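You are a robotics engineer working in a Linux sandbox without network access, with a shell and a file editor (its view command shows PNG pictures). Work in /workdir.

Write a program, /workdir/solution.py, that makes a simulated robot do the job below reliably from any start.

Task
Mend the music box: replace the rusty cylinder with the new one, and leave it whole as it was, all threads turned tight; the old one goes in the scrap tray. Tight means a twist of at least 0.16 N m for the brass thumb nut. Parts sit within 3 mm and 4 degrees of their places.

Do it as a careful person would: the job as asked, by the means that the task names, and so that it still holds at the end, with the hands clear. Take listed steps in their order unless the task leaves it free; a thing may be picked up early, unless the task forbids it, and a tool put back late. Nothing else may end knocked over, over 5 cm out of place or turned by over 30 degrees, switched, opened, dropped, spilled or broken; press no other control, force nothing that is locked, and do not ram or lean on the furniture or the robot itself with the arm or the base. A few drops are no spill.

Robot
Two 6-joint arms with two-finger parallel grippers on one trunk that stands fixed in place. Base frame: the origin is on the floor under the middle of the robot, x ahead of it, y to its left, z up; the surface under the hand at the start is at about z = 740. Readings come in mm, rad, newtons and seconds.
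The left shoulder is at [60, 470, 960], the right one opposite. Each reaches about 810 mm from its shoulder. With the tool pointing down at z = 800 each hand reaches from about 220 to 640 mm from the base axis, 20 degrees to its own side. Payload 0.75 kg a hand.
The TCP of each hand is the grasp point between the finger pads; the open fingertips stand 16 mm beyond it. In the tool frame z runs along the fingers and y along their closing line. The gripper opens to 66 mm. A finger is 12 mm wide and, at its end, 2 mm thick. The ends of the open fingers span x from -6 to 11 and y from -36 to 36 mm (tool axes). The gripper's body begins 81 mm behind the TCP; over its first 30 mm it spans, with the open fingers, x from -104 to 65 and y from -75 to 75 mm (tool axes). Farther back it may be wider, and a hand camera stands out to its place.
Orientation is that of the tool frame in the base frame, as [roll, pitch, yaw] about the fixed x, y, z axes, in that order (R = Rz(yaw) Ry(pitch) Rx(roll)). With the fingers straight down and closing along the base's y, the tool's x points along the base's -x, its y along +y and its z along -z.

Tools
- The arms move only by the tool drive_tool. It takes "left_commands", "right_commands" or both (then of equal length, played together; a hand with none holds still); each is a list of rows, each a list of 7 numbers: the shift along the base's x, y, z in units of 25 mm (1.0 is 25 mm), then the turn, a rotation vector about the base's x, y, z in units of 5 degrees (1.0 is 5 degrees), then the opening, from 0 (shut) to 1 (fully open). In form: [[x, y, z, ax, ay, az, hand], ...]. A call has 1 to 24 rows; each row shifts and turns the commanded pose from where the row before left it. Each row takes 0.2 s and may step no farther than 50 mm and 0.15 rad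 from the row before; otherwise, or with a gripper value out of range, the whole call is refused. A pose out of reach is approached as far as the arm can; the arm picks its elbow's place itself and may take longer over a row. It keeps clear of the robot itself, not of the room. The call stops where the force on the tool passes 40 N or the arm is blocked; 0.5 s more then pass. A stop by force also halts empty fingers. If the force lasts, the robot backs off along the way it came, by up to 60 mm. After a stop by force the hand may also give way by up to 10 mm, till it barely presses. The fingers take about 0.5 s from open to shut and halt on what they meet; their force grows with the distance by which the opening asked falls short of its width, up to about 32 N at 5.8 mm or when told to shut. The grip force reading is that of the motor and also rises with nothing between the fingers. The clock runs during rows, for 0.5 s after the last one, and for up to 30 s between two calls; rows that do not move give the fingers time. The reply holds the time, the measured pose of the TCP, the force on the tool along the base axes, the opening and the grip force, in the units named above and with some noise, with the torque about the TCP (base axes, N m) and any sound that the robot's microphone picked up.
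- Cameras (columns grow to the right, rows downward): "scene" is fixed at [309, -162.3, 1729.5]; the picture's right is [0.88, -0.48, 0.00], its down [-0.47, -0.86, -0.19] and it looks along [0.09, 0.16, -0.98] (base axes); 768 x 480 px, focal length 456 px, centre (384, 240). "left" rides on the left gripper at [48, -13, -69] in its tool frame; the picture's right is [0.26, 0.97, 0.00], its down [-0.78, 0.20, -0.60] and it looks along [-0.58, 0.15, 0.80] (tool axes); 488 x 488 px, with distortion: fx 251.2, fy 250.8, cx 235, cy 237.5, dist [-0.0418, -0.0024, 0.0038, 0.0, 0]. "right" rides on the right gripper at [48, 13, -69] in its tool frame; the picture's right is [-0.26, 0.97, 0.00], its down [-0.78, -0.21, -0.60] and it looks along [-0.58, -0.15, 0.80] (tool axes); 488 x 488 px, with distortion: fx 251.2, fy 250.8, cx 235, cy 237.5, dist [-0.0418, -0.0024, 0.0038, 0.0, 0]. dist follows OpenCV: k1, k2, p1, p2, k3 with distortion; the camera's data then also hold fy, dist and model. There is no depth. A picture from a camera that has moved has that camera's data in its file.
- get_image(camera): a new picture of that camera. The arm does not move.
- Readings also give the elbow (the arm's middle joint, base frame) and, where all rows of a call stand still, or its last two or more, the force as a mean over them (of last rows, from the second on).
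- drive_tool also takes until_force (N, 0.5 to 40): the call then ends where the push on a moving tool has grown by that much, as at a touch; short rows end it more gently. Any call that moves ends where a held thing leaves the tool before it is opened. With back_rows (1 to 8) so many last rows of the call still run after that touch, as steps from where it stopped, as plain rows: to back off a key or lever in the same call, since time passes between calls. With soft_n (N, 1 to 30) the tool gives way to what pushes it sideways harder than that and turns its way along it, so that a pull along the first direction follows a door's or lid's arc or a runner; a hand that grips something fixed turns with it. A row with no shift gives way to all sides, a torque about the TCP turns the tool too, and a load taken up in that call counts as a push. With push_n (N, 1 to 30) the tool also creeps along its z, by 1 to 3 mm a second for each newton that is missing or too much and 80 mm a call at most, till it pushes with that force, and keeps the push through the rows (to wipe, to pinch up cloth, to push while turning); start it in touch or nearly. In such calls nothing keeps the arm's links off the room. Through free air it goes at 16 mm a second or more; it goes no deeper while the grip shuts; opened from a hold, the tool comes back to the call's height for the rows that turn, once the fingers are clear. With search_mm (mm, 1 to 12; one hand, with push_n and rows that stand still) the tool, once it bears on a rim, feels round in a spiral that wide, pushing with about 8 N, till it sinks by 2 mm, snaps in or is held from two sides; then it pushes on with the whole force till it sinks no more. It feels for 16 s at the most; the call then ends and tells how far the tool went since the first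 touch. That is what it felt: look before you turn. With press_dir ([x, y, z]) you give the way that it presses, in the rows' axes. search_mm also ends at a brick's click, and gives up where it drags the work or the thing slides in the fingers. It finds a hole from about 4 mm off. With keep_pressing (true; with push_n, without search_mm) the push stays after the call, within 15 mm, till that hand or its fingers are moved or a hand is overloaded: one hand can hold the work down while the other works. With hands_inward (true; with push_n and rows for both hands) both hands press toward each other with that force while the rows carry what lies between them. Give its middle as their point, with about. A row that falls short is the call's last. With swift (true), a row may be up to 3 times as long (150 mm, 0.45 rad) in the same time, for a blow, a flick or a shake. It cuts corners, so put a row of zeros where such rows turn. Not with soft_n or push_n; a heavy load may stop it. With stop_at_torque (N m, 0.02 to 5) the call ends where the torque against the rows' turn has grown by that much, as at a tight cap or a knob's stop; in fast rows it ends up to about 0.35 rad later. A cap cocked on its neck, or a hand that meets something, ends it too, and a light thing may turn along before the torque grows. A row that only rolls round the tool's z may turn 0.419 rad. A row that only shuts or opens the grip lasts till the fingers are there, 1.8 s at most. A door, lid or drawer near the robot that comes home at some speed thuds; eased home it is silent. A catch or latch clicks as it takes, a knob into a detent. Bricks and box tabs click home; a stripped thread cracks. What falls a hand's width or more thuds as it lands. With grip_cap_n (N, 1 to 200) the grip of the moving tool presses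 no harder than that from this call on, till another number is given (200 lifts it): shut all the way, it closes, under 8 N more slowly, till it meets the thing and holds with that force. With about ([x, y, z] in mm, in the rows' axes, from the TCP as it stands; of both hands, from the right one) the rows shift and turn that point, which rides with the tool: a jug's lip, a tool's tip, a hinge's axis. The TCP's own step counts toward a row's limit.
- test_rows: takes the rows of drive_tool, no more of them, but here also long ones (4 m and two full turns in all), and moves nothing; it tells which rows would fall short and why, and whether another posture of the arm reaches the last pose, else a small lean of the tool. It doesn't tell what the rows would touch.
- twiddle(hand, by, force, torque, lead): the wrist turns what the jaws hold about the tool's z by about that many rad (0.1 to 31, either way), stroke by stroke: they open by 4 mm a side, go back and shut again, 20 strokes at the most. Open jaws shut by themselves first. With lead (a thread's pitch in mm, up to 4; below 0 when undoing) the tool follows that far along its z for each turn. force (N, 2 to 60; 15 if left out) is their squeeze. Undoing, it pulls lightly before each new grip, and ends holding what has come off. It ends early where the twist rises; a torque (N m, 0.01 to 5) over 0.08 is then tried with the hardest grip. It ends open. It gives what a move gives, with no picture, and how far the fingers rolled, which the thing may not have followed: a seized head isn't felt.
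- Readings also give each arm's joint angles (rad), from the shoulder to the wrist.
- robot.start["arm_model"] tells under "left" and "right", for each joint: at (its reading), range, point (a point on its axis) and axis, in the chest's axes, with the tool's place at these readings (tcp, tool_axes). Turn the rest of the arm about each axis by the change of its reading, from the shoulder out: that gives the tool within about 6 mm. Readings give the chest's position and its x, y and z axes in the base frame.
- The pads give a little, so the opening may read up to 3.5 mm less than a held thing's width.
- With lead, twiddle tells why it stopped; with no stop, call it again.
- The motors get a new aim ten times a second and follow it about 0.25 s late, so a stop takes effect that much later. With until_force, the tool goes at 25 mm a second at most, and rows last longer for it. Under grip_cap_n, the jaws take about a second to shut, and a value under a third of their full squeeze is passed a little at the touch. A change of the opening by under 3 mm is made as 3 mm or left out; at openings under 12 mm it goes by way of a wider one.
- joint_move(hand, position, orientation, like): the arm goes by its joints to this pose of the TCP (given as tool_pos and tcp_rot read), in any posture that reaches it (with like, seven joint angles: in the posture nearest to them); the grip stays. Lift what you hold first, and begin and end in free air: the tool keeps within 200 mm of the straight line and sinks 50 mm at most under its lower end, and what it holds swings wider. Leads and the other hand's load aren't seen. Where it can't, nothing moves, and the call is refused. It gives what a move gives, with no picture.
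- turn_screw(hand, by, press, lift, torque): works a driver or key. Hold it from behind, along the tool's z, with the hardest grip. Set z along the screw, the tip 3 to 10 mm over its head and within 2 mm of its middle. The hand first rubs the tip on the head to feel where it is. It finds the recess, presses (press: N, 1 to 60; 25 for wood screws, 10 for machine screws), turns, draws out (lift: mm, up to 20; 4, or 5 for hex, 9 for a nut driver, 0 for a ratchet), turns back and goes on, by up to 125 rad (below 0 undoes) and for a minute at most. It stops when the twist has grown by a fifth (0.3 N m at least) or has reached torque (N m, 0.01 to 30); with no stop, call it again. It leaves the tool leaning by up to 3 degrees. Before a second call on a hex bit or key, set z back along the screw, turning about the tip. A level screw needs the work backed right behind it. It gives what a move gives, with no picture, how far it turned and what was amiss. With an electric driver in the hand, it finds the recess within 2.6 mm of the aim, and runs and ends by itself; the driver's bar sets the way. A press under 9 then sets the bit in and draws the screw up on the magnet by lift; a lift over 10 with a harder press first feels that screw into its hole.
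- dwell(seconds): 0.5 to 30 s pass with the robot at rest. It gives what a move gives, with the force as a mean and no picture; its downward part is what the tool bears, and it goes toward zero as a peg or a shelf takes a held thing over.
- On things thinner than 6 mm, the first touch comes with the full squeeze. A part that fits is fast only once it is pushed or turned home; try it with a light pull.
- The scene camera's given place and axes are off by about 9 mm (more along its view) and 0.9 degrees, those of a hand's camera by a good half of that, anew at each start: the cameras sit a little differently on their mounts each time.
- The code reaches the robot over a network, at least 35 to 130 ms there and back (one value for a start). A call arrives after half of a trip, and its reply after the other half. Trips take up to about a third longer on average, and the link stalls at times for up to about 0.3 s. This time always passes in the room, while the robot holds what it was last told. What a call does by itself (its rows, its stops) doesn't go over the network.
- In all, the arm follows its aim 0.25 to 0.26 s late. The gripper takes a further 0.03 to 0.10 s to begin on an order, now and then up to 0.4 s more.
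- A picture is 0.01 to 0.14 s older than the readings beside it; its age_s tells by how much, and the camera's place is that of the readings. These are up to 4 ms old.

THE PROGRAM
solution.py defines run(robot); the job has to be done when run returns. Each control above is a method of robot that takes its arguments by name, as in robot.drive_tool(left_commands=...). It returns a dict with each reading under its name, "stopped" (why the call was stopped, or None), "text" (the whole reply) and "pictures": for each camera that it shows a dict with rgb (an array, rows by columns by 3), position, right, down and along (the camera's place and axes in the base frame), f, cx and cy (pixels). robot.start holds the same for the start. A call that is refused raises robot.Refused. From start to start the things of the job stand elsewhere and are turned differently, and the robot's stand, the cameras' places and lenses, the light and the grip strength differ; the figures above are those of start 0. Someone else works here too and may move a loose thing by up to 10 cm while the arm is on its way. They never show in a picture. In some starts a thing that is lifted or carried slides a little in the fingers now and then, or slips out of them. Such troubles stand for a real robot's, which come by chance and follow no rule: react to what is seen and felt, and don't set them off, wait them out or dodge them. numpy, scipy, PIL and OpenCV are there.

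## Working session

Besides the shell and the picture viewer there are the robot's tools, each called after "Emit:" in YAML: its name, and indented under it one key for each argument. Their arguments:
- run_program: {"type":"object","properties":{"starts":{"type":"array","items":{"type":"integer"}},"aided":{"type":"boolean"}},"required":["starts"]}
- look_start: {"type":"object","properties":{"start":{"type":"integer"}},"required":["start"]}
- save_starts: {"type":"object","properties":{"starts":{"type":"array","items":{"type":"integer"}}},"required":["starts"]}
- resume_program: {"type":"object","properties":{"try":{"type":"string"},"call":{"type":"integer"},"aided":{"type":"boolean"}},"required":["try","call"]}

Start 0 reads:
t: 0.0
left_tool_pos: [318.9, 152.1, 1064.9]
left_tcp_rot: [3.129, -0.01, 3.14]
left_force: [-0.3, 0.3, 0.8]
left_torque: [0.05, -0.01, 0.03]
left_opening: 65.9
left_finger_force: 0.1
left_joint angles: [0.887, 0.187, 0.0, 1.314, 0.0, 1.658, 0.883]
left_elbow: [132.0, 381.1, 1244.1]
right_tool_pos: [328.2, -129.6, 1048.1]
right_tcp_rot: [-3.133, -0.01, -3.135]
right_force: [0.3, 0.2, -0.3]
right_torque: [0.03, 0.05, 0.0]
right_opening: 65.9
right_finger_force: 0.1
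right_joint angles: [0.902, 0.267, 0.0, 1.257, 0.003, 1.632, 0.895]
right_elbow: [144.9, -362.9, 1233.9]
chest position: [0.1, -0.0, 960.1]
chest axes: [[1.0, 0.0004, 0.0], [-0.0004, 1.0, 0.0], [0.0, 0.0, 1.0]]
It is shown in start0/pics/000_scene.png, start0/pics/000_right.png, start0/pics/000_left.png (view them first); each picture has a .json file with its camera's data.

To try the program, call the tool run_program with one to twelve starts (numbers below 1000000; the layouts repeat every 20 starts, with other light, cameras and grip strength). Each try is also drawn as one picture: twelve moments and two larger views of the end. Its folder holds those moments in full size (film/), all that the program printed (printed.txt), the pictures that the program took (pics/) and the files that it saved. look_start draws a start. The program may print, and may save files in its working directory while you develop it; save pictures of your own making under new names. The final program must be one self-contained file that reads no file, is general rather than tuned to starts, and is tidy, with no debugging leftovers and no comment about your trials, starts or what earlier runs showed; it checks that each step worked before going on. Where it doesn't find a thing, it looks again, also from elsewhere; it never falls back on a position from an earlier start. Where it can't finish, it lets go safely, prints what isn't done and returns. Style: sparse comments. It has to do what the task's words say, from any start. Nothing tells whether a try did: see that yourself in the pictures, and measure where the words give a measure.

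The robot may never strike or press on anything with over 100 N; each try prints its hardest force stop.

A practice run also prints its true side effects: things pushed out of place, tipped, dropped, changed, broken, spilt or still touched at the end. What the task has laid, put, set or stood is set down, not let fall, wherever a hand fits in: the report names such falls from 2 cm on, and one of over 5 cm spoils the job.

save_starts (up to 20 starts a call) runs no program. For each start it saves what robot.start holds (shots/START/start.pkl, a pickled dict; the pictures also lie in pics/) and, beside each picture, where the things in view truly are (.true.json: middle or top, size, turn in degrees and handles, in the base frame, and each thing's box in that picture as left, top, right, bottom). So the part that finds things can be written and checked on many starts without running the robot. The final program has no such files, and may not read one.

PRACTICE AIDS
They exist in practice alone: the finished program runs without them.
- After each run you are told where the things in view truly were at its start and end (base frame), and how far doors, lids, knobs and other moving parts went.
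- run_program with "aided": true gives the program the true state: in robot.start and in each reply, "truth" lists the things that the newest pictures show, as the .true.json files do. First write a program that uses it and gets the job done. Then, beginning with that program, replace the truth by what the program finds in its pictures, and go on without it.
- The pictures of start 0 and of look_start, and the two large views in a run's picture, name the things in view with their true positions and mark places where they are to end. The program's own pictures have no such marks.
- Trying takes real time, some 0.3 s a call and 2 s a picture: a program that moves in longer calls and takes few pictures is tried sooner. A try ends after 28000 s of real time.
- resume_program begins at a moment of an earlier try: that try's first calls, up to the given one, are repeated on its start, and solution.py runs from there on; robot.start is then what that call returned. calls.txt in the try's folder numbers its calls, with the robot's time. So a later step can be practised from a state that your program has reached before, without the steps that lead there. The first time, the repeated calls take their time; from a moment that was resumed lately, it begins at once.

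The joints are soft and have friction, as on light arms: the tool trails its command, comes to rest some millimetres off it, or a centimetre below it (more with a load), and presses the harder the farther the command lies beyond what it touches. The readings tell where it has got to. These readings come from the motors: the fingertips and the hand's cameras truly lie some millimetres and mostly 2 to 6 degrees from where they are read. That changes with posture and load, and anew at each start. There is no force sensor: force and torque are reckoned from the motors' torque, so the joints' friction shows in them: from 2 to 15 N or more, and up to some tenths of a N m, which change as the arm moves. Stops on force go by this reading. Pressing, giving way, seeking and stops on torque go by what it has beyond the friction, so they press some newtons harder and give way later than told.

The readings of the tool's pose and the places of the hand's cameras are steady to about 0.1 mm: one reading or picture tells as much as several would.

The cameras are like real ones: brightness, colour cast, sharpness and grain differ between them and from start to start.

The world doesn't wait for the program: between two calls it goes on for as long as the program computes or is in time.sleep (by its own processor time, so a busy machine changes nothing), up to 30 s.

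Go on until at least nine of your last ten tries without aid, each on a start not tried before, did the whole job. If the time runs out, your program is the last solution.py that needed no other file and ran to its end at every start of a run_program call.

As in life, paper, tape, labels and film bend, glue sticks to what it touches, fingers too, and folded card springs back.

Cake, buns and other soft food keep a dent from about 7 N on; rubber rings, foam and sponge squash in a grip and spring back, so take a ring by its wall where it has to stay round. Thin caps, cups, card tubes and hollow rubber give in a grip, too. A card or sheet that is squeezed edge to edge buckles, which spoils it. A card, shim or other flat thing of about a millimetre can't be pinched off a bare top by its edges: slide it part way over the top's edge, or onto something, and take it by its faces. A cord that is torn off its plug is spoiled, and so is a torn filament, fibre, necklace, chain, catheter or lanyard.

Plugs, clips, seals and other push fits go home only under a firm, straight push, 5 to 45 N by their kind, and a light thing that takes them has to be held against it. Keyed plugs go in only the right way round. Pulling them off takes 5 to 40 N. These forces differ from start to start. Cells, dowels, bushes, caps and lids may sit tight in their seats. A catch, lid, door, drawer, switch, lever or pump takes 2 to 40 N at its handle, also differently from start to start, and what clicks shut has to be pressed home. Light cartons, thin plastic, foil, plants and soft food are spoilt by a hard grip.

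```bash
cd /workdir; ls -laR . | head -50; cat start0/pics/*.json; nproc; free -g; python3 -V
```

```text
.:
total 16
drwxr-xr-x  4 agent agent 4096 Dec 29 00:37 .
drwxr-xr-x 22 root  root  4096 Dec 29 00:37 ..
drwxr-xr-x  2 agent agent 4096 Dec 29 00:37 pics
drwxr-xr-x  3 agent agent 4096 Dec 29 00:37 start0

./pics:
total 8
drwxr-xr-x 2 agent agent 4096 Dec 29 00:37 .
drwxr-xr-x 4 agent agent 4096 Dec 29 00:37 ..

./start0:
total 12
drwxr-xr-x 3 agent agent 4096 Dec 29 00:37 .
drwxr-xr-x 4 agent agent 4096 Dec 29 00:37 ..
drwxr-xr-x 2 agent agent 4096 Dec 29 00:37 pics

./start0/pics:
total 1292
drwxr-xr-x 2 agent agent   4096 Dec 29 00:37 .
drwxr-xr-x 3 agent agent   4096 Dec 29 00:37 ..
-rw-r--r-- 1 agent agent    272 Jan  1  1970 000_left.json
-rw-r--r-- 1 agent agent 371640 Jan  1  1970 000_left.png
-rw-r--r-- 1 agent agent    275 Jan  1  1970 000_right.json
-rw-r--r-- 1 agent agent 293985 Jan  1  1970 000_right.png
-rw-r--r-- 1 agent agent    195 Jan  1  1970 000_scene.json
-rw-r--r-- 1 agent agent 634310 Jan  1  1970 000_scene.png
{"position": [272.5, 137.8, 1135.4], "right": [-0.2528, 0.9674, 0.0143], "down": [0.7825, 0.1957, 0.5911], "along": [0.5691, 0.1606, -0.8065], "f": 251.2, "cx": 235.0, "cy": 237.5, "fy": 250.8, "dist": [-0.0418, -0.0024, 0.0038, 0.0, 0], "model": "radial", "age_s": 0.043}{"position": [281.7, -116.0, 1117.6], "right": [0.2509, 0.9679, -0.0129], "down": [0.7833, -0.1951, 0.5903], "along": [0.5689, -0.1582, -0.8071], "f": 251.2, "cx": 235.0, "cy": 237.5, "fy": 250.8, "dist": [-0.0418, -0.0024, 0.0038, 0.0, 0], "model": "radial", "age_s": 0.043}{"position": [309.0, -162.3, 1729.5], "right": [0.8762, -0.482, 0.0], "down": [-0.4736, -0.861, -0.1854], "along": [0.0894, 0.1624, -0.9827], "f": 456.1, "cx": 384.0, "cy": 240.0, "age_s": 0.071}2
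               total        used        free      shared  buff/cache   available
Mem:               3           0           3           0           0           3
Swap:              0           0           0
Python 3.13.15
```

View /workdir/start0/pics/000_scene.png

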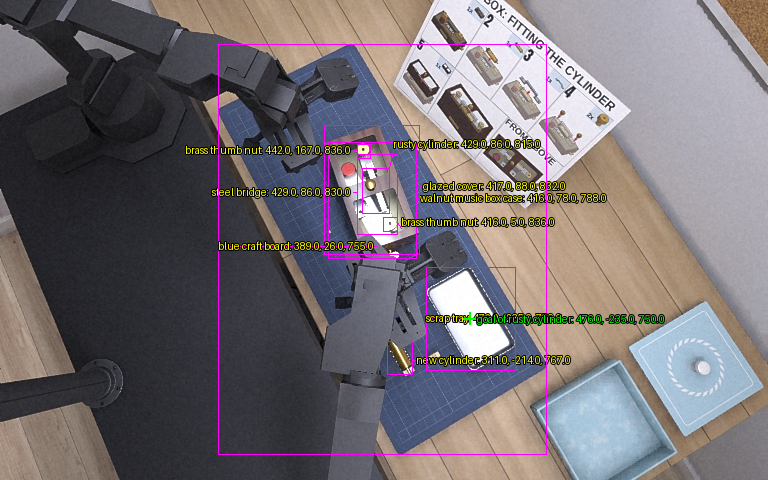

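View /workdir/start0/pics/000_right.png

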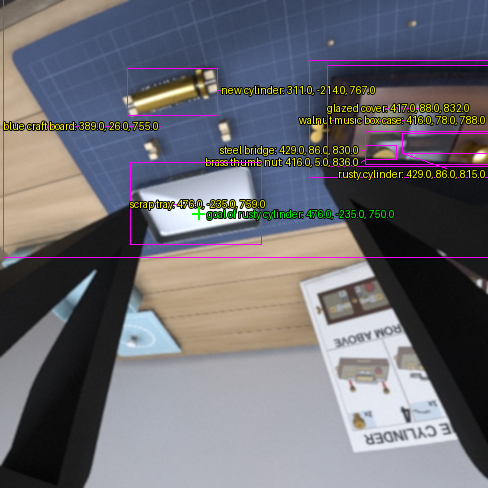

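View /workdir/start0/pics/000_left.png

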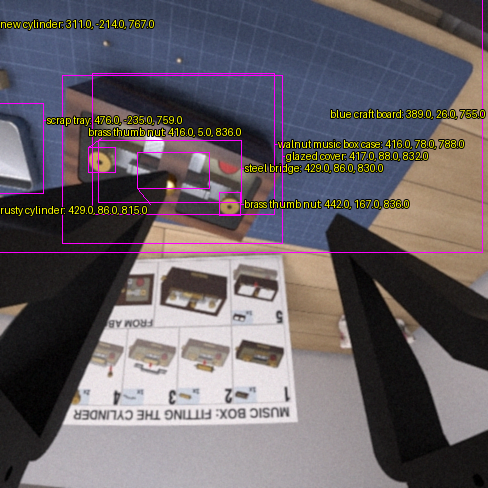

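Emit:
save_starts:
  starts: [0,1,2,3,4,5,6,7,8,9,10,11,12,13,14,15,16,17,18,19]

```text
shots/0: start.pkl, pics/000_scene.true.json, pics/000_right.true.json, pics/000_left.true.json
shots/1: start.pkl, pics/000_scene.true.json, pics/000_right.true.json, pics/000_left.true.json
shots/2: start.pkl, pics/000_scene.true.json, pics/000_right.true.json, pics/000_left.true.json
shots/3: start.pkl, pics/000_scene.true.json, pics/000_right.true.json, pics/000_left.true.json
shots/4: start.pkl, pics/000_scene.true.json, pics/000_right.true.json, pics/000_left.true.json
shots/5: start.pkl, pics/000_scene.true.json, pics/000_right.true.json, pics/000_left.true.json
shots/6: start.pkl, pics/000_scene.true.json, pics/000_right.true.json, pics/000_left.true.json
shots/7: start.pkl, pics/000_scene.true.json, pics/000_right.true.json, pics/000_left.true.json
shots/8: start.pkl, pics/000_scene.true.json, pics/000_right.true.json, pics/000_left.true.json
shots/9: start.pkl, pics/000_scene.true.json, pics/000_right.true.json, pics/000_left.true.json
shots/10: start.pkl, pics/000_scene.true.json, pics/000_right.true.json, pics/000_left.true.json
shots/11: start.pkl, pics/000_scene.true.json, pics/000_right.true.json, pics/000_left.true.json
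shots/12: start.pkl, pics/000_scene.true.json, pics/000_right.true.json, pics/000_left.true.json
shots/13: start.pkl, pics/000_scene.true.json, pics/000_right.true.json, pics/000_left.true.json
shots/14: start.pkl, pics/000_scene.true.json, pics/000_right.true.json, pics/000_left.true.json
shots/15: start.pkl, pics/000_scene.true.json, pics/000_right.true.json, pics/000_left.true.json
shots/16: start.pkl, pics/000_scene.true.json, pics/000_right.true.json, pics/000_left.true.json
shots/17: start.pkl, pics/000_scene.true.json, pics/000_right.true.json, pics/000_left.true.json
shots/18: start.pkl, pics/000_scene.true.json, pics/000_right.true.json, pics/000_left.true.json
shots/19: start.pkl, pics/000_scene.true.json, pics/000_right.true.json, pics/000_left.true.json
```

```bash
cd /workdir; ls -R shots/0; cat shots/0/pics/000_scene.true.json; echo; python3 -c "
import pickle
s=pickle.load(open('shots/0/start.pkl','rb'))
for k,v in s.items():
    if k=='pictures':
        for c,p in v.items():
            print(c,{a:(b if a!='rgb' else b.shape) for a,b in p.items()})
    else: print(k,v)
"; pip list 2>/dev/null
```

```text
shots/0:
pics
start.pkl

shots/0/pics:
000_left.json
000_left.png
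000_left.true.json
000_right.json
000_right.png
000_right.true.json
000_scene.json
000_scene.png
000_scene.true.json
{"time_s": 0.0, "things": [{"name": "walnut music box case", "centre": [416.0, 78.0, 788.0], "size": [261.0, 120.0, 85.0], "yaw": -99.0, "tilt": 0, "foot_top_z": [746.0, 831.0], "box": [328, 142, 416, 258]}, {"name": "new cylinder", "centre": [311.0, -214.0, 767.0], "size": [118.0, 31.0, 31.0], "yaw": -90.0, "tilt": 0, "foot_top_z": [751.0, 783.0], "box": [387, 341, 412, 374]}, {"name": "steel bridge", "centre": [429.0, 86.0, 830.0], "size": [188.0, 24.0, 24.0], "yaw": -99.0, "tilt": 0, "foot_top_z": [818.0, 842.0], "box": [357, 154, 397, 234]}, {"name": "glazed cover", "centre": [417.0, 88.0, 832.0], "size": [238.0, 118.0, 94.0], "yaw": -99.0, "tilt": 0, "foot_top_z": [785.0, 879.0], "box": [324, 125, 419, 254]}, {"name": "brass thumb nut", "centre": [442.0, 167.0, 836.0], "size": [26.0, 26.0, 27.0], "yaw": -99.0, "tilt": 0, "foot_top_z": [823.0, 850.0], "box": [357, 144, 370, 158]}, {"name": "brass thumb nut", "centre": [416.0, 5.0, 836.0], "size": [26.0, 26.0, 27.0], "yaw": -99.0, "tilt": 0, "foot_top_z": [823.0, 850.0], "box": [383, 217, 397, 231]}, {"name": "rusty cylinder", "centre": [429.0, 86.0, 815.0], "size": [118.0, 31.0, 31.0], "yaw": -99.0, "tilt": 0, "foot_top_z": [799.0, 830.0], "box": [362, 168, 389, 213]}, {"name": "scrap tray", "top": [476.0, -235.0, 750.0], "size": [184.0, 104.0], "yaw": -90.0}, {"name": "blue craft board", "centre": [389.0, 26.0, 755.0], "size": [860.0, 360.0, 31.0], "yaw": -90.0, "tilt": 0, "foot_top_z": [740.0, 771.0], "box": [218, 44, 546, 454]}, {"name": "scrap tray", "centre": [476.0, -235.0, 759.0], "size": [190.0, 110.0, 26.0], "yaw": -90.0, "tilt": 0, "foot_top_z": [746.0, 772.0], "box": [426, 267, 515, 370]}]}
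stopped None
text t: 0.0
left_tool_pos: [318.9, 152.1, 1064.9]
left_tcp_rot: [3.129, -0.01, 3.14]
left_force: [-0.3, 0.3, 0.8]
left_torque: [0.05, -0.01, 0.03]
left_opening: 65.9
left_finger_force: 0.1
left_joint angles: [0.887, 0.187, 0.0, 1.314, 0.0, 1.658, 0.883]
left_elbow: [132.0, 381.1, 1244.1]
right_tool_pos: [328.2, -129.6, 1048.1]
right_tcp_rot: [-3.133, -0.01, -3.135]
right_force: [0.3, 0.2, -0.3]
right_torque: [0.03, 0.05, 0.0]
right_opening: 65.9
right_finger_force: 0.1
right_joint angles: [0.902, 0.267, 0.0, 1.257, 0.003, 1.632, 0.895]
right_elbow: [144.9, -362.9, 1233.9]
chest position: [0.1, -0.0, 960.1]
chest axes: [[1.0, 0.0004, 0.0], [-0.0004, 1.0, 0.0], [0.0, 0.0, 1.0]]
t 0.0
left_tool_pos [318.9, 152.1, 1064.9]
left_tcp_rot [3.129, -0.01, 3.14]
left_force [-0.3, 0.3, 0.8]
left_torque [0.05, -0.01, 0.03]
left_opening 65.9
left_finger_force 0.1
left_joint angles [0.887, 0.187, 0.0, 1.314, 0.0, 1.658, 0.883]
left_elbow [132.0, 381.1, 1244.1]
right_tool_pos [328.2, -129.6, 1048.1]
right_tcp_rot [-3.133, -0.01, -3.135]
right_force [0.3, 0.2, -0.3]
right_torque [0.03, 0.05, 0.0]
right_opening 65.9
right_finger_force 0.1
right_joint angles [0.902, 0.267, 0.0, 1.257, 0.003, 1.632, 0.895]
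right_elbow [144.9, -362.9, 1233.9]
chest position [0.1, -0.0, 960.1]
chest axes [[1.0, 0.0004, 0.0], [-0.0004, 1.0, 0.0], [0.0, 0.0, 1.0]]
scene {'position': array([ 309. , -162.3, 1729.5]), 'right': array([ 0.8762, -0.482 ,  0.    ]), 'down': array([-0.4736, -0.861 , -0.1854]), 'along': array([ 0.0894,  0.1624, -0.9827]), 'f': 456.1, 'cx': 384.0, 'cy': 240.0, 'age_s': 0.071, 'rgb': (480, 768, 3)}
right {'position': array([ 281.7, -116. , 1117.6]), 'right': array([ 0.2509,  0.9679, -0.0129]), 'down': array([ 0.7833, -0.1951,  0.5903]), 'along': array([ 0.5689, -0.1582, -0.8071]), 'f': 251.2, 'cx': 235.0, 'cy': 237.5, 'fy': 250.8, 'dist': array([-0.0418, -0.0024,  0.0038,  0.    ,  0.    ]), 'model': 'radial', 'age_s': 0.043, 'rgb': (488, 488, 3)}
left {'position': array([ 272.5,  137.8, 1135.4]), 'right': array([-0.2528,  0.9674,  0.0143]), 'down': array([0.7825, 0.1957, 0.5911]), 'along': array([ 0.5691,  0.1606, -0.8065]), 'f': 251.2, 'cx': 235.0, 'cy': 237.5, 'fy': 250.8, 'dist': array([-0.0418, -0.0024,  0.0038,  0.    ,  0.    ]), 'model': 'radial', 'age_s': 0.043, 'rgb': (488, 488, 3)}
arm_model {'left': {'at': [0.88733, 0.18727, 0.00017, 1.31353, 0.00017, 1.65754, 0.88366], 'range': [[-3.05433, 3.05433], [-1.81514, 1.22173], [0.0, 0.0], [0.03491, 3.10669], [-3.05433, 3.05433], [-1.8326, 2.19911], [-3.05433, 3.05433]], 'point': [[60.0, 470.0, -48.1], [60.0, 470.0, 0.0], [60.0, 470.0, 0.0], [132.2, 381.3, 283.7], [258.2, 226.6, 297.7], [321.2, 149.3, 304.6], [320.1, 150.6, 199.9]], 'axis': [[0.0, 0.0, -1.0], [0.7754, 0.6315, 0.0], [0.0, 0.0, 0.0], [0.7754, 0.6315, 0.0], [-0.6299, 0.7735, -0.0699], [0.7754, 0.6315, -0.0002], [0.0108, -0.0129, 0.9999]], 'slides': [False, False, False, False, False, False, False], 'tcp': [319.1, 151.8, 104.9], 'tool_axes': [[-0.9999,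 0.0029, 0.01], [0.003, 0.9999, 0.0129], [-0.01, 0.0129, -0.9999]]}, 'right': {'at': [0.90234, 0.26721, 0.00017, 1.25629, 0.00332, 1.63241, 0.89605], 'range': [[-3.05433, 3.05433], [-1.81514, 1.22173], [0.0, 0.0], [0.03491, 3.10669], [-3.05433, 3.05433], [-1.8326, 2.19911], [-3.05433, 3.05433]], 'point': [[60.0, -470.0, -48.0], [60.0, -470.0, 0.0], [60.0, -470.0, 0.0], [144.7, -362.8, 273.6], [268.5, -206.0, 283.1], [330.4, -127.6, 287.9], [329.2, -128.5, 183.1]], 'axis': [[0.0, 0.0, 1.0], [-0.7848, 0.6197, 0.0], [0.0, 0.0, 0.0], [-0.7848, 0.6197, 0.0], [0.619, 0.7839, 0.0474], [-0.7849, 0.6196, 0.0033], [-0.0114, -0.0091, -0.9999]], 'slides': [False, False, False, False, False, False, False], 'tcp': [328.2, -129.4, 88.1], 'tool_axes': [[-0.9999, -0.0058, 0.0106], [-0.0059, 0.9999, -0.009], [-0.0106, -0.0091, -0.9999]]}}
```

```bash
cd /workdir; python3 -c "
import json,pickle
for i in range(20):
    t=json.load(open(f'shots/{i}/pics/000_scene.true.json'))
    s=pickle.load(open(f'shots/{i}/start.pkl','rb'))
    print('==',i, s['left_tool_pos'], s['right_tool_pos'], s['pictures']['scene']['position'], s['pictures']['scene']['f'], s['pictures']['left']['f'])
    for o in t['things']:
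        print('   ',o['name'],o.get('centre',o.get('top')),o['size'],o['yaw'],o.get('foot_top_z'))
"; python3 -c "
import numpy, scipy, cv2, PIL; print(numpy.__version__, scipy.__version__, cv2.__version__, PIL.__version__)"
```

```text
== 0 [318.9, 152.1, 1064.9] [328.2, -129.6, 1048.1] [ 309.  -162.3 1729.5] 456.1 251.2
    walnut music box case [416.0, 78.0, 788.0] [261.0, 120.0, 85.0] -99.0 [746.0, 831.0]
    new cylinder [311.0, -214.0, 767.0] [118.0, 31.0, 31.0] -90.0 [751.0, 783.0]
    steel bridge [429.0, 86.0, 830.0] [188.0, 24.0, 24.0] -99.0 [818.0, 842.0]
    glazed cover [417.0, 88.0, 832.0] [238.0, 118.0, 94.0] -99.0 [785.0, 879.0]
    brass thumb nut [442.0, 167.0, 836.0] [26.0, 26.0, 27.0] -99.0 [823.0, 850.0]
    brass thumb nut [416.0, 5.0, 836.0] [26.0, 26.0, 27.0] -99.0 [823.0, 850.0]
    rusty cylinder [429.0, 86.0, 815.0] [118.0, 31.0, 31.0] -99.0 [799.0, 830.0]
    scrap tray [476.0, -235.0, 750.0] [184.0, 104.0] -90.0 None
    blue craft board [389.0, 26.0, 755.0] [860.0, 360.0, 31.0] -90.0 [740.0, 771.0]
    scrap tray [476.0, -235.0, 759.0] [190.0, 110.0, 26.0] -90.0 [746.0, 772.0]
== 1 [325.7, 136.0, 1030.4] [332.4, -116.2, 1012.2] [ -51.9  -77.6 1996.3] 659.4 251.2
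    walnut music box case [409.0, 54.0, 788.0] [261.0, 120.0, 85.0] -76.0 [746.0, 831.0]
    new cylinder [342.0, -181.0, 760.0] [118.0, 31.0, 31.0] 147.0 [742.0, 779.0]
    steel bridge [418.0, 67.0, 830.0] [188.0, 24.0, 24.0] -76.0 [818.0, 842.0]
    glazed cover [407.0, 65.0, 832.0] [238.0, 118.0, 94.0] -76.0 [785.0, 879.0]
    brass thumb nut [399.0, 147.0, 836.0] [26.0, 26.0, 27.0] -76.0 [823.0, 850.0]
    brass thumb nut [438.0, -12.0, 836.0] [26.0, 26.0, 27.0] -76.0 [823.0, 850.0]
    rusty cylinder [418.0, 67.0, 815.0] [118.0, 31.0, 31.0] -76.0 [799.0, 830.0]
    scrap tray [483.0, -210.0, 750.0] [184.0, 104.0] -92.0 None
    blue craft board [407.0, 55.0, 755.0] [860.0, 360.0, 31.0] -92.0 [740.0, 771.0]
    scrap tray [483.0, -210.0, 759.0] [190.0, 110.0, 26.0] -92.0 [746.0, 772.0]
== 2 [305.8, 176.8, 1101.1] [325.3, -135.7, 1003.4] [ 116.6  632.5 1107.2] 659.4 251.2
    walnut music box case [450.0, 34.0, 788.0] [261.0, 120.0, 85.0] -86.0 [746.0, 831.0]
    new cylinder [313.0, -199.0, 760.0] [118.0, 31.0, 31.0] 167.0 [742.0, 779.0]
    steel bridge [462.0, 46.0, 830.0] [188.0, 24.0, 24.0] -86.0 [818.0, 842.0]
    glazed cover [450.0, 45.0, 832.0] [238.0, 118.0, 94.0] -86.0 [785.0, 879.0]
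    brass thumb nut [456.0, 127.0, 836.0] [26.0, 26.0, 27.0] -86.0 [823.0, 850.0]
    brass thumb nut [467.0, -36.0, 836.0] [26.0, 26.0, 27.0] -86.0 [823.0, 850.0]
    rusty cylinder [462.0, 46.0, 815.0] [118.0, 31.0, 31.0] -86.0 [799.0, 830.0]
    scrap tray [444.0, -223.0, 750.0] [184.0, 104.0] -90.0 None
    scrap tray [444.0, -223.0, 759.0] [190.0, 110.0, 26.0] -90.0 [746.0, 772.0]
    blue craft board [362.0, 39.0, 755.0] [860.0, 360.0, 31.0] -90.0 [740.0, 771.0]
    music box leaflet [667.0, -32.0, 873.0] [420.0, 193.0, 265.0] -89.0 [740.0, 1005.0]
== 3 [311.6, 167.0, 1100.1] [283.5, -51.6, 1059.7] [  125.2 -1118.5  1101.6] 659.4 251.2
    walnut music box case [434.0, 101.0, 788.0] [261.0, 120.0, 85.0] -52.0 [746.0, 831.0]
    new cylinder [332.0, -156.0, 767.0] [118.0, 31.0, 31.0] -89.0 [751.0, 783.0]
    steel bridge [437.0, 117.0, 830.0] [188.0, 24.0, 24.0] -52.0 [818.0, 842.0]
    glazed cover [428.0, 109.0, 832.0] [238.0, 118.0, 94.0] -52.0 [785.0, 879.0]
    brass thumb nut [386.0, 181.0, 836.0] [26.0, 26.0, 27.0] -52.0 [823.0, 850.0]
    brass thumb nut [488.0, 52.0, 836.0] [26.0, 26.0, 27.0] -52.0 [823.0, 850.0]
    rusty cylinder [437.0, 117.0, 815.0] [118.0, 31.0, 31.0] -52.0 [799.0, 830.0]
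    scrap tray [498.0, -174.0, 750.0] [184.0, 104.0] -89.0 None
    blue craft board [407.0, 85.0, 755.0] [860.0, 360.0, 31.0] -89.0 [740.0, 771.0]
    scrap tray [498.0, -174.0, 759.0] [190.0, 110.0, 26.0] -89.0 [746.0, 772.0]
== 4 [336.3, 345.4, 1003.5] [287.1, 9.8, 975.8] [ 147.9   66.  1722.1] 652.1 251.2
    walnut music box case [445.0, 239.0, 788.0] [261.0, 120.0, 85.0] -47.0 [746.0, 831.0]
    new cylinder [345.0, -46.0, 760.0] [118.0, 31.0, 31.0] 13.0 [742.0, 779.0]
    steel bridge [447.0, 255.0, 830.0] [188.0, 24.0, 24.0] -47.0 [818.0, 842.0]
    glazed cover [438.0, 247.0, 832.0] [238.0, 118.0, 94.0] -47.0 [785.0, 879.0]
    brass thumb nut [392.0, 315.0, 836.0] [26.0, 26.0, 27.0] -47.0 [823.0, 850.0]
    brass thumb nut [503.0, 194.0, 836.0] [26.0, 26.0, 27.0] -47.0 [823.0, 850.0]
    rusty cylinder [447.0, 255.0, 815.0] [118.0, 31.0, 31.0] -47.0 [799.0, 830.0]
    scrap tray [480.0, -94.0, 750.0] [184.0, 104.0] -91.0 None
    blue craft board [401.0, 170.0, 755.0] [860.0, 360.0, 31.0] -91.0 [740.0, 771.0]
    scrap tray [480.0, -94.0, 759.0] [190.0, 110.0, 26.0] -91.0 [746.0, 772.0]
== 5 [296.1, 193.1, 1098.6] [343.9, -75.6, 976.8] [ 210.5 -188.9 1682.8] 559.2 251.2
    walnut music box case [395.0, 128.0, 788.0] [261.0, 120.0, 85.0] -85.0 [746.0, 831.0]
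    new cylinder [319.0, -145.0, 760.0] [118.0, 31.0, 31.0] 133.0 [742.0, 779.0]
    steel bridge [406.0, 139.0, 830.0] [188.0, 24.0, 24.0] -85.0 [818.0, 842.0]
    glazed cover [394.0, 138.0, 832.0] [238.0, 118.0, 94.0] -85.0 [785.0, 879.0]
    brass thumb nut [400.0, 221.0, 836.0] [26.0, 26.0, 27.0] -85.0 [823.0, 850.0]
    brass thumb nut [413.0, 58.0, 836.0] [26.0, 26.0, 27.0] -85.0 [823.0, 850.0]
    rusty cylinder [406.0, 139.0, 815.0] [118.0, 31.0, 31.0] -85.0 [799.0, 830.0]
    scrap tray [449.0, -162.0, 750.0] [184.0, 104.0] -88.0 None
    scrap tray [449.0, -162.0, 759.0] [190.0, 110.0, 26.0] -88.0 [746.0, 772.0]
    blue craft board [353.0, 96.0, 755.0] [860.0, 360.0, 31.0] -88.0 [740.0, 771.0]
    music box leaflet [692.0, 96.0, 873.0] [420.0, 193.0, 265.0] -86.0 [740.0, 1005.0]
== 6 [314.3, 161.5, 1062.5] [336.7, -103.4, 977.7] [ 239.9  -89.3 1760.7] 659.4 251.2
    walnut music box case [451.0, 112.0, 788.0] [261.0, 120.0, 85.0] -45.0 [746.0, 831.0]
    new cylinder [348.0, -296.0, 760.0] [118.0, 31.0, 31.0] -22.0 [742.0, 779.0]
    steel bridge [453.0, 128.0, 830.0] [188.0, 24.0, 24.0] -45.0 [818.0, 842.0]
    glazed cover [444.0, 120.0, 832.0] [238.0, 118.0, 94.0] -45.0 [785.0, 879.0]
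    brass thumb nut [395.0, 187.0, 836.0] [26.0, 26.0, 27.0] -45.0 [823.0, 850.0]
    brass thumb nut [510.0, 70.0, 836.0] [26.0, 26.0, 27.0] -45.0 [823.0, 850.0]
    rusty cylinder [453.0, 128.0, 815.0] [118.0, 31.0, 31.0] -45.0 [799.0, 830.0]
    scrap tray [488.0, -310.0, 750.0] [184.0, 104.0] -91.0 None
    blue craft board [410.0, -46.0, 755.0] [860.0, 360.0, 31.0] -91.0 [740.0, 771.0]
    scrap tray [488.0, -310.0, 759.0] [190.0, 110.0, 26.0] -91.0 [746.0, 772.0]
== 7 [300.5, 187.2, 1088.3] [335.8, -106.9, 1023.8] [ 174.8 -173.8 1726.7] 659.4 251.2
    walnut music box case [425.0, 127.0, 788.0] [261.0, 120.0, 85.0] -119.0 [746.0, 831.0]
    new cylinder [349.0, -260.0, 760.0] [118.0, 31.0, 31.0] 134.0 [742.0, 779.0]
    steel bridge [440.0, 130.0, 830.0] [188.0, 24.0, 24.0] -119.0 [818.0, 842.0]
    glazed cover [430.0, 136.0, 832.0] [238.0, 118.0, 94.0] -119.0 [785.0, 879.0]
    brass thumb nut [480.0, 202.0, 836.0] [26.0, 26.0, 27.0] -119.0 [823.0, 850.0]
    brass thumb nut [401.0, 58.0, 836.0] [26.0, 26.0, 27.0] -119.0 [823.0, 850.0]
    rusty cylinder [440.0, 130.0, 815.0] [118.0, 31.0, 31.0] -119.0 [799.0, 830.0]
    scrap tray [491.0, -281.0, 750.0] [184.0, 104.0] -91.0 None
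    blue craft board [411.0, -17.0, 755.0] [860.0, 360.0, 31.0] -91.0 [740.0, 771.0]
    scrap tray [491.0, -281.0, 759.0] [190.0, 110.0, 26.0] -91.0 [746.0, 772.0]
== 8 [268.4, 105.7, 1088.3] [276.7, -80.9, 1054.5] [ 170.3  584.  1417. ] 659.4 251.2
    walnut music box case [444.0, 50.0, 788.0] [261.0, 120.0, 85.0] -49.0 [746.0, 831.0]
    new cylinder [350.0, -207.0, 760.0] [118.0, 31.0, 31.0] 157.0 [742.0, 779.0]
    steel bridge [447.0, 66.0, 830.0] [188.0, 24.0, 24.0] -49.0 [818.0, 842.0]
    glazed cover [438.0, 58.0, 832.0] [238.0, 118.0, 94.0] -49.0 [785.0, 879.0]
    brass thumb nut [394.0, 128.0, 836.0] [26.0, 26.0, 27.0] -49.0 [823.0, 850.0]
    brass thumb nut [500.0, 3.0, 836.0] [26.0, 26.0, 27.0] -49.0 [823.0, 850.0]
    rusty cylinder [447.0, 66.0, 815.0] [118.0, 31.0, 31.0] -49.0 [799.0, 830.0]
    scrap tray [499.0, -247.0, 750.0] [184.0, 104.0] -90.0 None
    blue craft board [415.0, 15.0, 755.0] [860.0, 360.0, 31.0] -90.0 [740.0, 771.0]
    scrap tray [499.0, -247.0, 759.0] [190.0, 110.0, 26.0] -90.0 [746.0, 772.0]
== 9 [259.8, 127.3, 1091.6] [327.3, -131.6, 999.8] [ 251.  -726.8 1355.4] 544.7 251.2
    walnut music box case [452.0, 23.0, 788.0] [261.0, 120.0, 85.0] -106.0 [746.0, 831.0]
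    new cylinder [339.0, -237.0, 760.0] [118.0, 31.0, 31.0] 46.0 [742.0, 779.0]
    steel bridge [467.0, 30.0, 830.0] [188.0, 24.0, 24.0] -106.0 [818.0, 842.0]
    glazed cover [455.0, 33.0, 832.0] [238.0, 118.0, 94.0] -106.0 [785.0, 879.0]
    brass thumb nut [490.0, 108.0, 836.0] [26.0, 26.0, 27.0] -106.0 [823.0, 850.0]
    brass thumb nut [444.0, -49.0, 836.0] [26.0, 26.0, 27.0] -106.0 [823.0, 850.0]
    rusty cylinder [467.0, 30.0, 815.0] [118.0, 31.0, 31.0] -106.0 [799.0, 830.0]
    scrap tray [478.0, -259.0, 750.0] [184.0, 104.0] -90.0 None
    blue craft board [392.0, 3.0, 755.0] [860.0, 360.0, 31.0] -90.0 [740.0, 771.0]
    scrap tray [478.0, -259.0, 759.0] [190.0, 110.0, 26.0] -90.0 [746.0, 772.0]
    music box leaflet [712.0, -5.0, 873.0] [420.0, 193.0, 265.0] -86.0 [740.0, 1005.0]
== 10 [370.3, 268.1, 1020.1] [351.7, -17.6, 975.2] [ 272.4 -140.  1737.3] 475.5 251.2
    walnut music box case [398.0, 159.0, 788.0] [261.0, 120.0, 85.0] -90.0 [746.0, 831.0]
    new cylinder [356.0, -232.0, 760.0] [118.0, 31.0, 31.0] -18.0 [742.0, 779.0]
    steel bridge [410.0, 170.0, 830.0] [188.0, 24.0, 24.0] -90.0 [818.0, 842.0]
    glazed cover [398.0, 170.0, 832.0] [238.0, 118.0, 94.0] -90.0 [785.0, 879.0]
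    brass thumb nut [410.0, 252.0, 836.0] [26.0, 26.0, 27.0] -90.0 [823.0, 850.0]
    brass thumb nut [410.0, 88.0, 836.0] [26.0, 26.0, 27.0] -90.0 [823.0, 850.0]
    rusty cylinder [410.0, 170.0, 815.0] [118.0, 31.0, 31.0] -90.0 [799.0, 830.0]
    scrap tray [491.0, -241.0, 750.0] [184.0, 104.0] -91.0 None
    blue craft board [411.0, 23.0, 755.0] [860.0, 360.0, 31.0] -91.0 [740.0, 771.0]
    scrap tray [491.0, -241.0, 759.0] [190.0, 110.0, 26.0] -91.0 [746.0, 772.0]
    music box leaflet [758.0, 62.0, 873.0] [420.0, 193.0, 265.0] -79.0 [740.0, 1005.0]
== 11 [320.5, 149.1, 1041.7] [277.9, -78.7, 1067.2] [ 183.3  531.3 1420.2] 659.4 251.2
    walnut music box case [422.0, 77.0, 788.0] [261.0, 120.0, 85.0] -106.0 [746.0, 831.0]
    new cylinder [341.0, -237.0, 760.0] [118.0, 31.0, 31.0] -83.0 [742.0, 779.0]
    steel bridge [436.0, 84.0, 830.0] [188.0, 24.0, 24.0] -106.0 [818.0, 842.0]
    glazed cover [425.0, 87.0, 832.0] [238.0, 118.0, 94.0] -106.0 [785.0, 879.0]
    brass thumb nut [458.0, 163.0, 836.0] [26.0, 26.0, 27.0] -106.0 [823.0, 850.0]
    brass thumb nut [414.0, 5.0, 836.0] [26.0, 26.0, 27.0] -106.0 [823.0, 850.0]
    rusty cylinder [436.0, 84.0, 815.0] [118.0, 31.0, 31.0] -106.0 [799.0, 830.0]
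    scrap tray [472.0, -264.0, 750.0] [184.0, 104.0] -89.0 None
    blue craft board [385.0, -2.0, 755.0] [860.0, 360.0, 31.0] -89.0 [740.0, 771.0]
    scrap tray [472.0, -264.0, 759.0] [190.0, 110.0, 26.0] -89.0 [746.0, 772.0]
== 12 [387.1, 412.9, 1048.1] [285.9, 28.0, 975.2] [-171.7 -358.4 1891.3] 659.4 251.2
    walnut music box case [369.0, 196.0, 788.0] [261.0, 120.0, 85.0] -68.0 [746.0, 831.0]
    new cylinder [283.0, -122.0, 767.0] [118.0, 31.0, 31.0] -89.0 [751.0, 783.0]
    steel bridge [376.0, 211.0, 830.0] [188.0, 24.0, 24.0] -68.0 [818.0, 842.0]
    glazed cover [365.0, 206.0, 832.0] [238.0, 118.0, 94.0] -68.0 [785.0, 879.0]
    brass thumb nut [345.0, 286.0, 836.0] [26.0, 26.0, 27.0] -68.0 [823.0, 850.0]
    brass thumb nut [408.0, 135.0, 836.0] [26.0, 26.0, 27.0] -68.0 [823.0, 850.0]
    rusty cylinder [376.0, 211.0, 815.0] [118.0, 31.0, 31.0] -68.0 [799.0, 830.0]
    scrap tray [431.0, -88.0, 750.0] [184.0, 104.0] 120.0 None
    blue craft board [357.0, 120.0, 755.0] [860.0, 360.0, 31.0] -89.0 [740.0, 771.0]
    scrap tray [431.0, -88.0, 759.0] [190.0, 110.0, 26.0] 120.0 [746.0, 772.0]
    music box leaflet [684.0, 63.0, 873.0] [420.0, 193.0, 265.0] -96.0 [740.0, 1005.0]
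== 13 [332.1, 293.9, 1057.9] [351.1, -25.0, 975.7] [ 264.1   15.9 1762. ] 659.4 251.2
    walnut music box case [493.0, 255.0, 788.0] [261.0, 120.0, 85.0] -62.0 [746.0, 831.0]
    new cylinder [378.0, -157.0, 767.0] [118.0, 31.0, 31.0] -90.0 [751.0, 783.0]
    steel bridge [499.0, 270.0, 830.0] [188.0, 24.0, 24.0] -62.0 [818.0, 842.0]
    glazed cover [488.0, 264.0, 832.0] [238.0, 118.0, 94.0] -62.0 [785.0, 879.0]
    brass thumb nut [461.0, 343.0, 836.0] [26.0, 26.0, 27.0] -62.0 [823.0, 850.0]
    brass thumb nut [537.0, 197.0, 836.0] [26.0, 26.0, 27.0] -62.0 [823.0, 850.0]
    rusty cylinder [499.0, 270.0, 815.0] [118.0, 31.0, 31.0] -62.0 [799.0, 830.0]
    scrap tray [543.0, -179.0, 750.0] [184.0, 104.0] -90.0 None
    blue craft board [457.0, 83.0, 755.0] [860.0, 360.0, 31.0] -90.0 [740.0, 771.0]
    scrap tray [543.0, -179.0, 759.0] [190.0, 110.0, 26.0] -90.0 [746.0, 772.0]
== 14 [423.4, 299.1, 1023.7] [337.6, -100.7, 977.3] [ 178.5 -172.9 1688.3] 502.6 251.2
    walnut music box case [417.0, 97.0, 788.0] [261.0, 120.0, 85.0] -68.0 [746.0, 831.0]
    new cylinder [279.0, -179.0, 767.0] [118.0, 31.0, 31.0] -89.0 [751.0, 783.0]
    steel bridge [424.0, 111.0, 830.0] [188.0, 24.0, 24.0] -68.0 [818.0, 842.0]
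    glazed cover [413.0, 107.0, 832.0] [238.0, 118.0, 94.0] -68.0 [785.0, 879.0]
    brass thumb nut [394.0, 187.0, 836.0] [26.0, 26.0, 27.0] -68.0 [823.0, 850.0]
    brass thumb nut [455.0, 35.0, 836.0] [26.0, 26.0, 27.0] -68.0 [823.0, 850.0]
    rusty cylinder [424.0, 111.0, 815.0] [118.0, 31.0, 31.0] -68.0 [799.0, 830.0]
    scrap tray [444.0, -199.0, 750.0] [184.0, 104.0] -89.0 None
    scrap tray [444.0, -199.0, 759.0] [190.0, 110.0, 26.0] -89.0 [746.0, 772.0]
    blue craft board [357.0, 62.0, 755.0] [860.0, 360.0, 31.0] -89.0 [740.0, 771.0]
    music box leaflet [704.0, 123.0, 873.0] [420.0, 193.0, 265.0] -77.0 [740.0, 1005.0]
== 15 [334.8, 250.2, 1048.0] [333.5, -114.0, 1034.2] [-304.2 -946.8 1245.7] 659.4 251.2
    walnut music box case [439.0, 102.0, 788.0] [261.0, 120.0, 85.0] -37.0 [746.0, 831.0]
    new cylinder [361.0, -274.0, 760.0] [118.0, 31.0, 31.0] -104.0 [742.0, 779.0]
    steel bridge [438.0, 118.0, 830.0] [188.0, 24.0, 24.0] -37.0 [818.0, 842.0]
    glazed cover [431.0, 109.0, 832.0] [238.0, 118.0, 94.0] -37.0 [785.0, 879.0]
    brass thumb nut [372.0, 167.0, 836.0] [26.0, 26.0, 27.0] -37.0 [823.0, 850.0]
    rusty cylinder [438.0, 118.0, 815.0] [118.0, 31.0, 31.0] -37.0 [799.0, 830.0]
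    scrap tray [492.0, -254.0, 750.0] [184.0, 104.0] -90.0 None
    blue craft board [407.0, 8.0, 755.0] [860.0, 360.0, 31.0] -90.0 [740.0, 771.0]
    scrap tray [492.0, -254.0, 759.0] [190.0, 110.0, 26.0] -90.0 [746.0, 772.0]
    music box leaflet [723.0, -33.0, 873.0] [420.0, 193.0, 265.0] -96.0 [740.0, 1005.0]
== 16 [384.2, 160.8, 977.0] [338.7, -97.4, 1021.7] [ 200.  -650.1 1388.5] 557.0 251.2
    walnut music box case [471.0, 39.0, 788.0] [261.0, 120.0, 85.0] -107.0 [746.0, 831.0]
    new cylinder [312.0, -207.0, 767.0] [118.0, 31.0, 31.0] -92.0 [751.0, 783.0]
    steel bridge [485.0, 45.0, 830.0] [188.0, 24.0, 24.0] -107.0 [818.0, 842.0]
    glazed cover [474.0, 49.0, 832.0] [238.0, 118.0, 94.0] -107.0 [785.0, 879.0]
    brass thumb nut [509.0, 124.0, 836.0] [26.0, 26.0, 27.0] -107.0 [823.0, 850.0]
    brass thumb nut [462.0, -33.0, 836.0] [26.0, 26.0, 27.0] -107.0 [823.0, 850.0]
    rusty cylinder [485.0, 45.0, 815.0] [118.0, 31.0, 31.0] -107.0 [799.0, 830.0]
    scrap tray [476.0, -235.0, 750.0] [184.0, 104.0] -92.0 None
    blue craft board [401.0, 30.0, 755.0] [860.0, 360.0, 31.0] -92.0 [740.0, 771.0]
    scrap tray [476.0, -235.0, 759.0] [190.0, 110.0, 26.0] -92.0 [746.0, 772.0]
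    music box leaflet [743.0, -83.0, 873.0] [420.0, 193.0, 265.0] -91.0 [740.0, 1005.0]
== 17 [265.2, 115.3, 1078.2] [261.5, -122.2, 1088.1] [ 143.5  571.1 1423.6] 659.4 251.2
    walnut music box case [396.0, 47.0, 788.0] [261.0, 120.0, 85.0] -94.0 [746.0, 831.0]
    new cylinder [347.0, -201.0, 760.0] [118.0, 31.0, 31.0] -157.0 [742.0, 779.0]
    steel bridge [409.0, 57.0, 830.0] [188.0, 24.0, 24.0] -94.0 [818.0, 842.0]
    glazed cover [397.0, 58.0, 832.0] [238.0, 118.0, 94.0] -94.0 [785.0, 879.0]
    brass thumb nut [415.0, 139.0, 836.0] [26.0, 26.0, 27.0] -94.0 [823.0, 850.0]
    brass thumb nut [403.0, -25.0, 836.0] [26.0, 26.0, 27.0] -94.0 [823.0, 850.0]
    rusty cylinder [409.0, 57.0, 815.0] [118.0, 31.0, 31.0] -94.0 [799.0, 830.0]
    scrap tray [487.0, -232.0, 750.0] [184.0, 104.0] -89.0 None
    blue craft board [396.0, 28.0, 755.0] [860.0, 360.0, 31.0] -89.0 [740.0, 771.0]
    scrap tray [487.0, -232.0, 759.0] [190.0, 110.0, 26.0] -89.0 [746.0, 772.0]
== 18 [301.8, 184.4, 1088.0] [346.3, -66.0, 1020.3] [ 139.4  231.5 2034.4] 659.4 251.2
    walnut music box case [474.0, 114.0, 788.0] [261.0, 120.0, 85.0] -132.0 [746.0, 831.0]
    new cylinder [372.0, -260.0, 767.0] [118.0, 31.0, 31.0] -90.0 [751.0, 783.0]
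    steel bridge [489.0, 113.0, 830.0] [188.0, 24.0, 24.0] -132.0 [818.0, 842.0]
    glazed cover [481.0, 121.0, 832.0] [238.0, 118.0, 94.0] -132.0 [785.0, 879.0]
    brass thumb nut [544.0, 175.0, 836.0] [26.0, 26.0, 27.0] -132.0 [823.0, 850.0]
    brass thumb nut [435.0, 52.0, 836.0] [26.0, 26.0, 27.0] -132.0 [823.0, 850.0]
    rusty cylinder [489.0, 114.0, 815.0] [118.0, 31.0, 31.0] -132.0 [799.0, 830.0]
    scrap tray [531.0, -241.0, 750.0] [184.0, 104.0] -118.0 None
    blue craft board [451.0, -20.0, 755.0] [860.0, 360.0, 31.0] -90.0 [740.0, 771.0]
    scrap tray [531.0, -241.0, 759.0] [190.0, 110.0, 26.0] -118.0 [746.0, 772.0]
== 19 [455.9, 379.1, 1005.1] [350.2, -39.0, 975.8] [ 176.7   85.  1754. ] 659.4 251.2
    walnut music box case [487.0, 147.0, 788.0] [261.0, 120.0, 85.0] -94.0 [746.0, 831.0]
    new cylinder [335.0, -258.0, 767.0] [118.0, 31.0, 31.0] -89.0 [751.0, 783.0]
    steel bridge [500.0, 156.0, 830.0] [188.0, 24.0, 24.0] -94.0 [818.0, 842.0]
    glazed cover [488.0, 157.0, 832.0] [238.0, 118.0, 94.0] -94.0 [785.0, 879.0]
    brass thumb nut [505.0, 238.0, 836.0] [26.0, 26.0, 27.0] -94.0 [823.0, 850.0]
    brass thumb nut [494.0, 75.0, 836.0] [26.0, 26.0, 27.0] -94.0 [823.0, 850.0]
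    rusty cylinder [500.0, 156.0, 815.0] [118.0, 31.0, 31.0] -94.0 [799.0, 830.0]
    scrap tray [500.0, -278.0, 750.0] [184.0, 104.0] -89.0 None
    blue craft board [411.0, -17.0, 755.0] [860.0, 360.0, 31.0] -89.0 [740.0, 771.0]
    scrap tray [500.0, -278.0, 759.0] [190.0, 110.0, 26.0] -89.0 [746.0, 772.0]
    music box leaflet [753.0, -19.0, 873.0] [420.0, 193.0, 265.0] -99.0 [740.0, 1005.0]
2.3.5 1.16.1 4.12.0 12.3.0
```

```bash
cd /workdir; mkdir -p v; python3 -c "
from PIL import Image
import pickle
ims=[Image.fromarray(pickle.load(open(f'shots/{i}/start.pkl','rb'))['pictures']['scene']['rgb']) for i in range(20)]
for k in range(2):
    W=Image.new('RGB',(768*2,480*3))
    for j in range(6):
        W.paste(ims[k*6+j],((j%2)*768,(j//2)*480))
    W.save(f'v/scenes{k}.png')
ims[0].crop((380,0,650,200)).resize((1350,1000),Image.LANCZOS).save('v/card.png')
"
```

```text
(no output)
```

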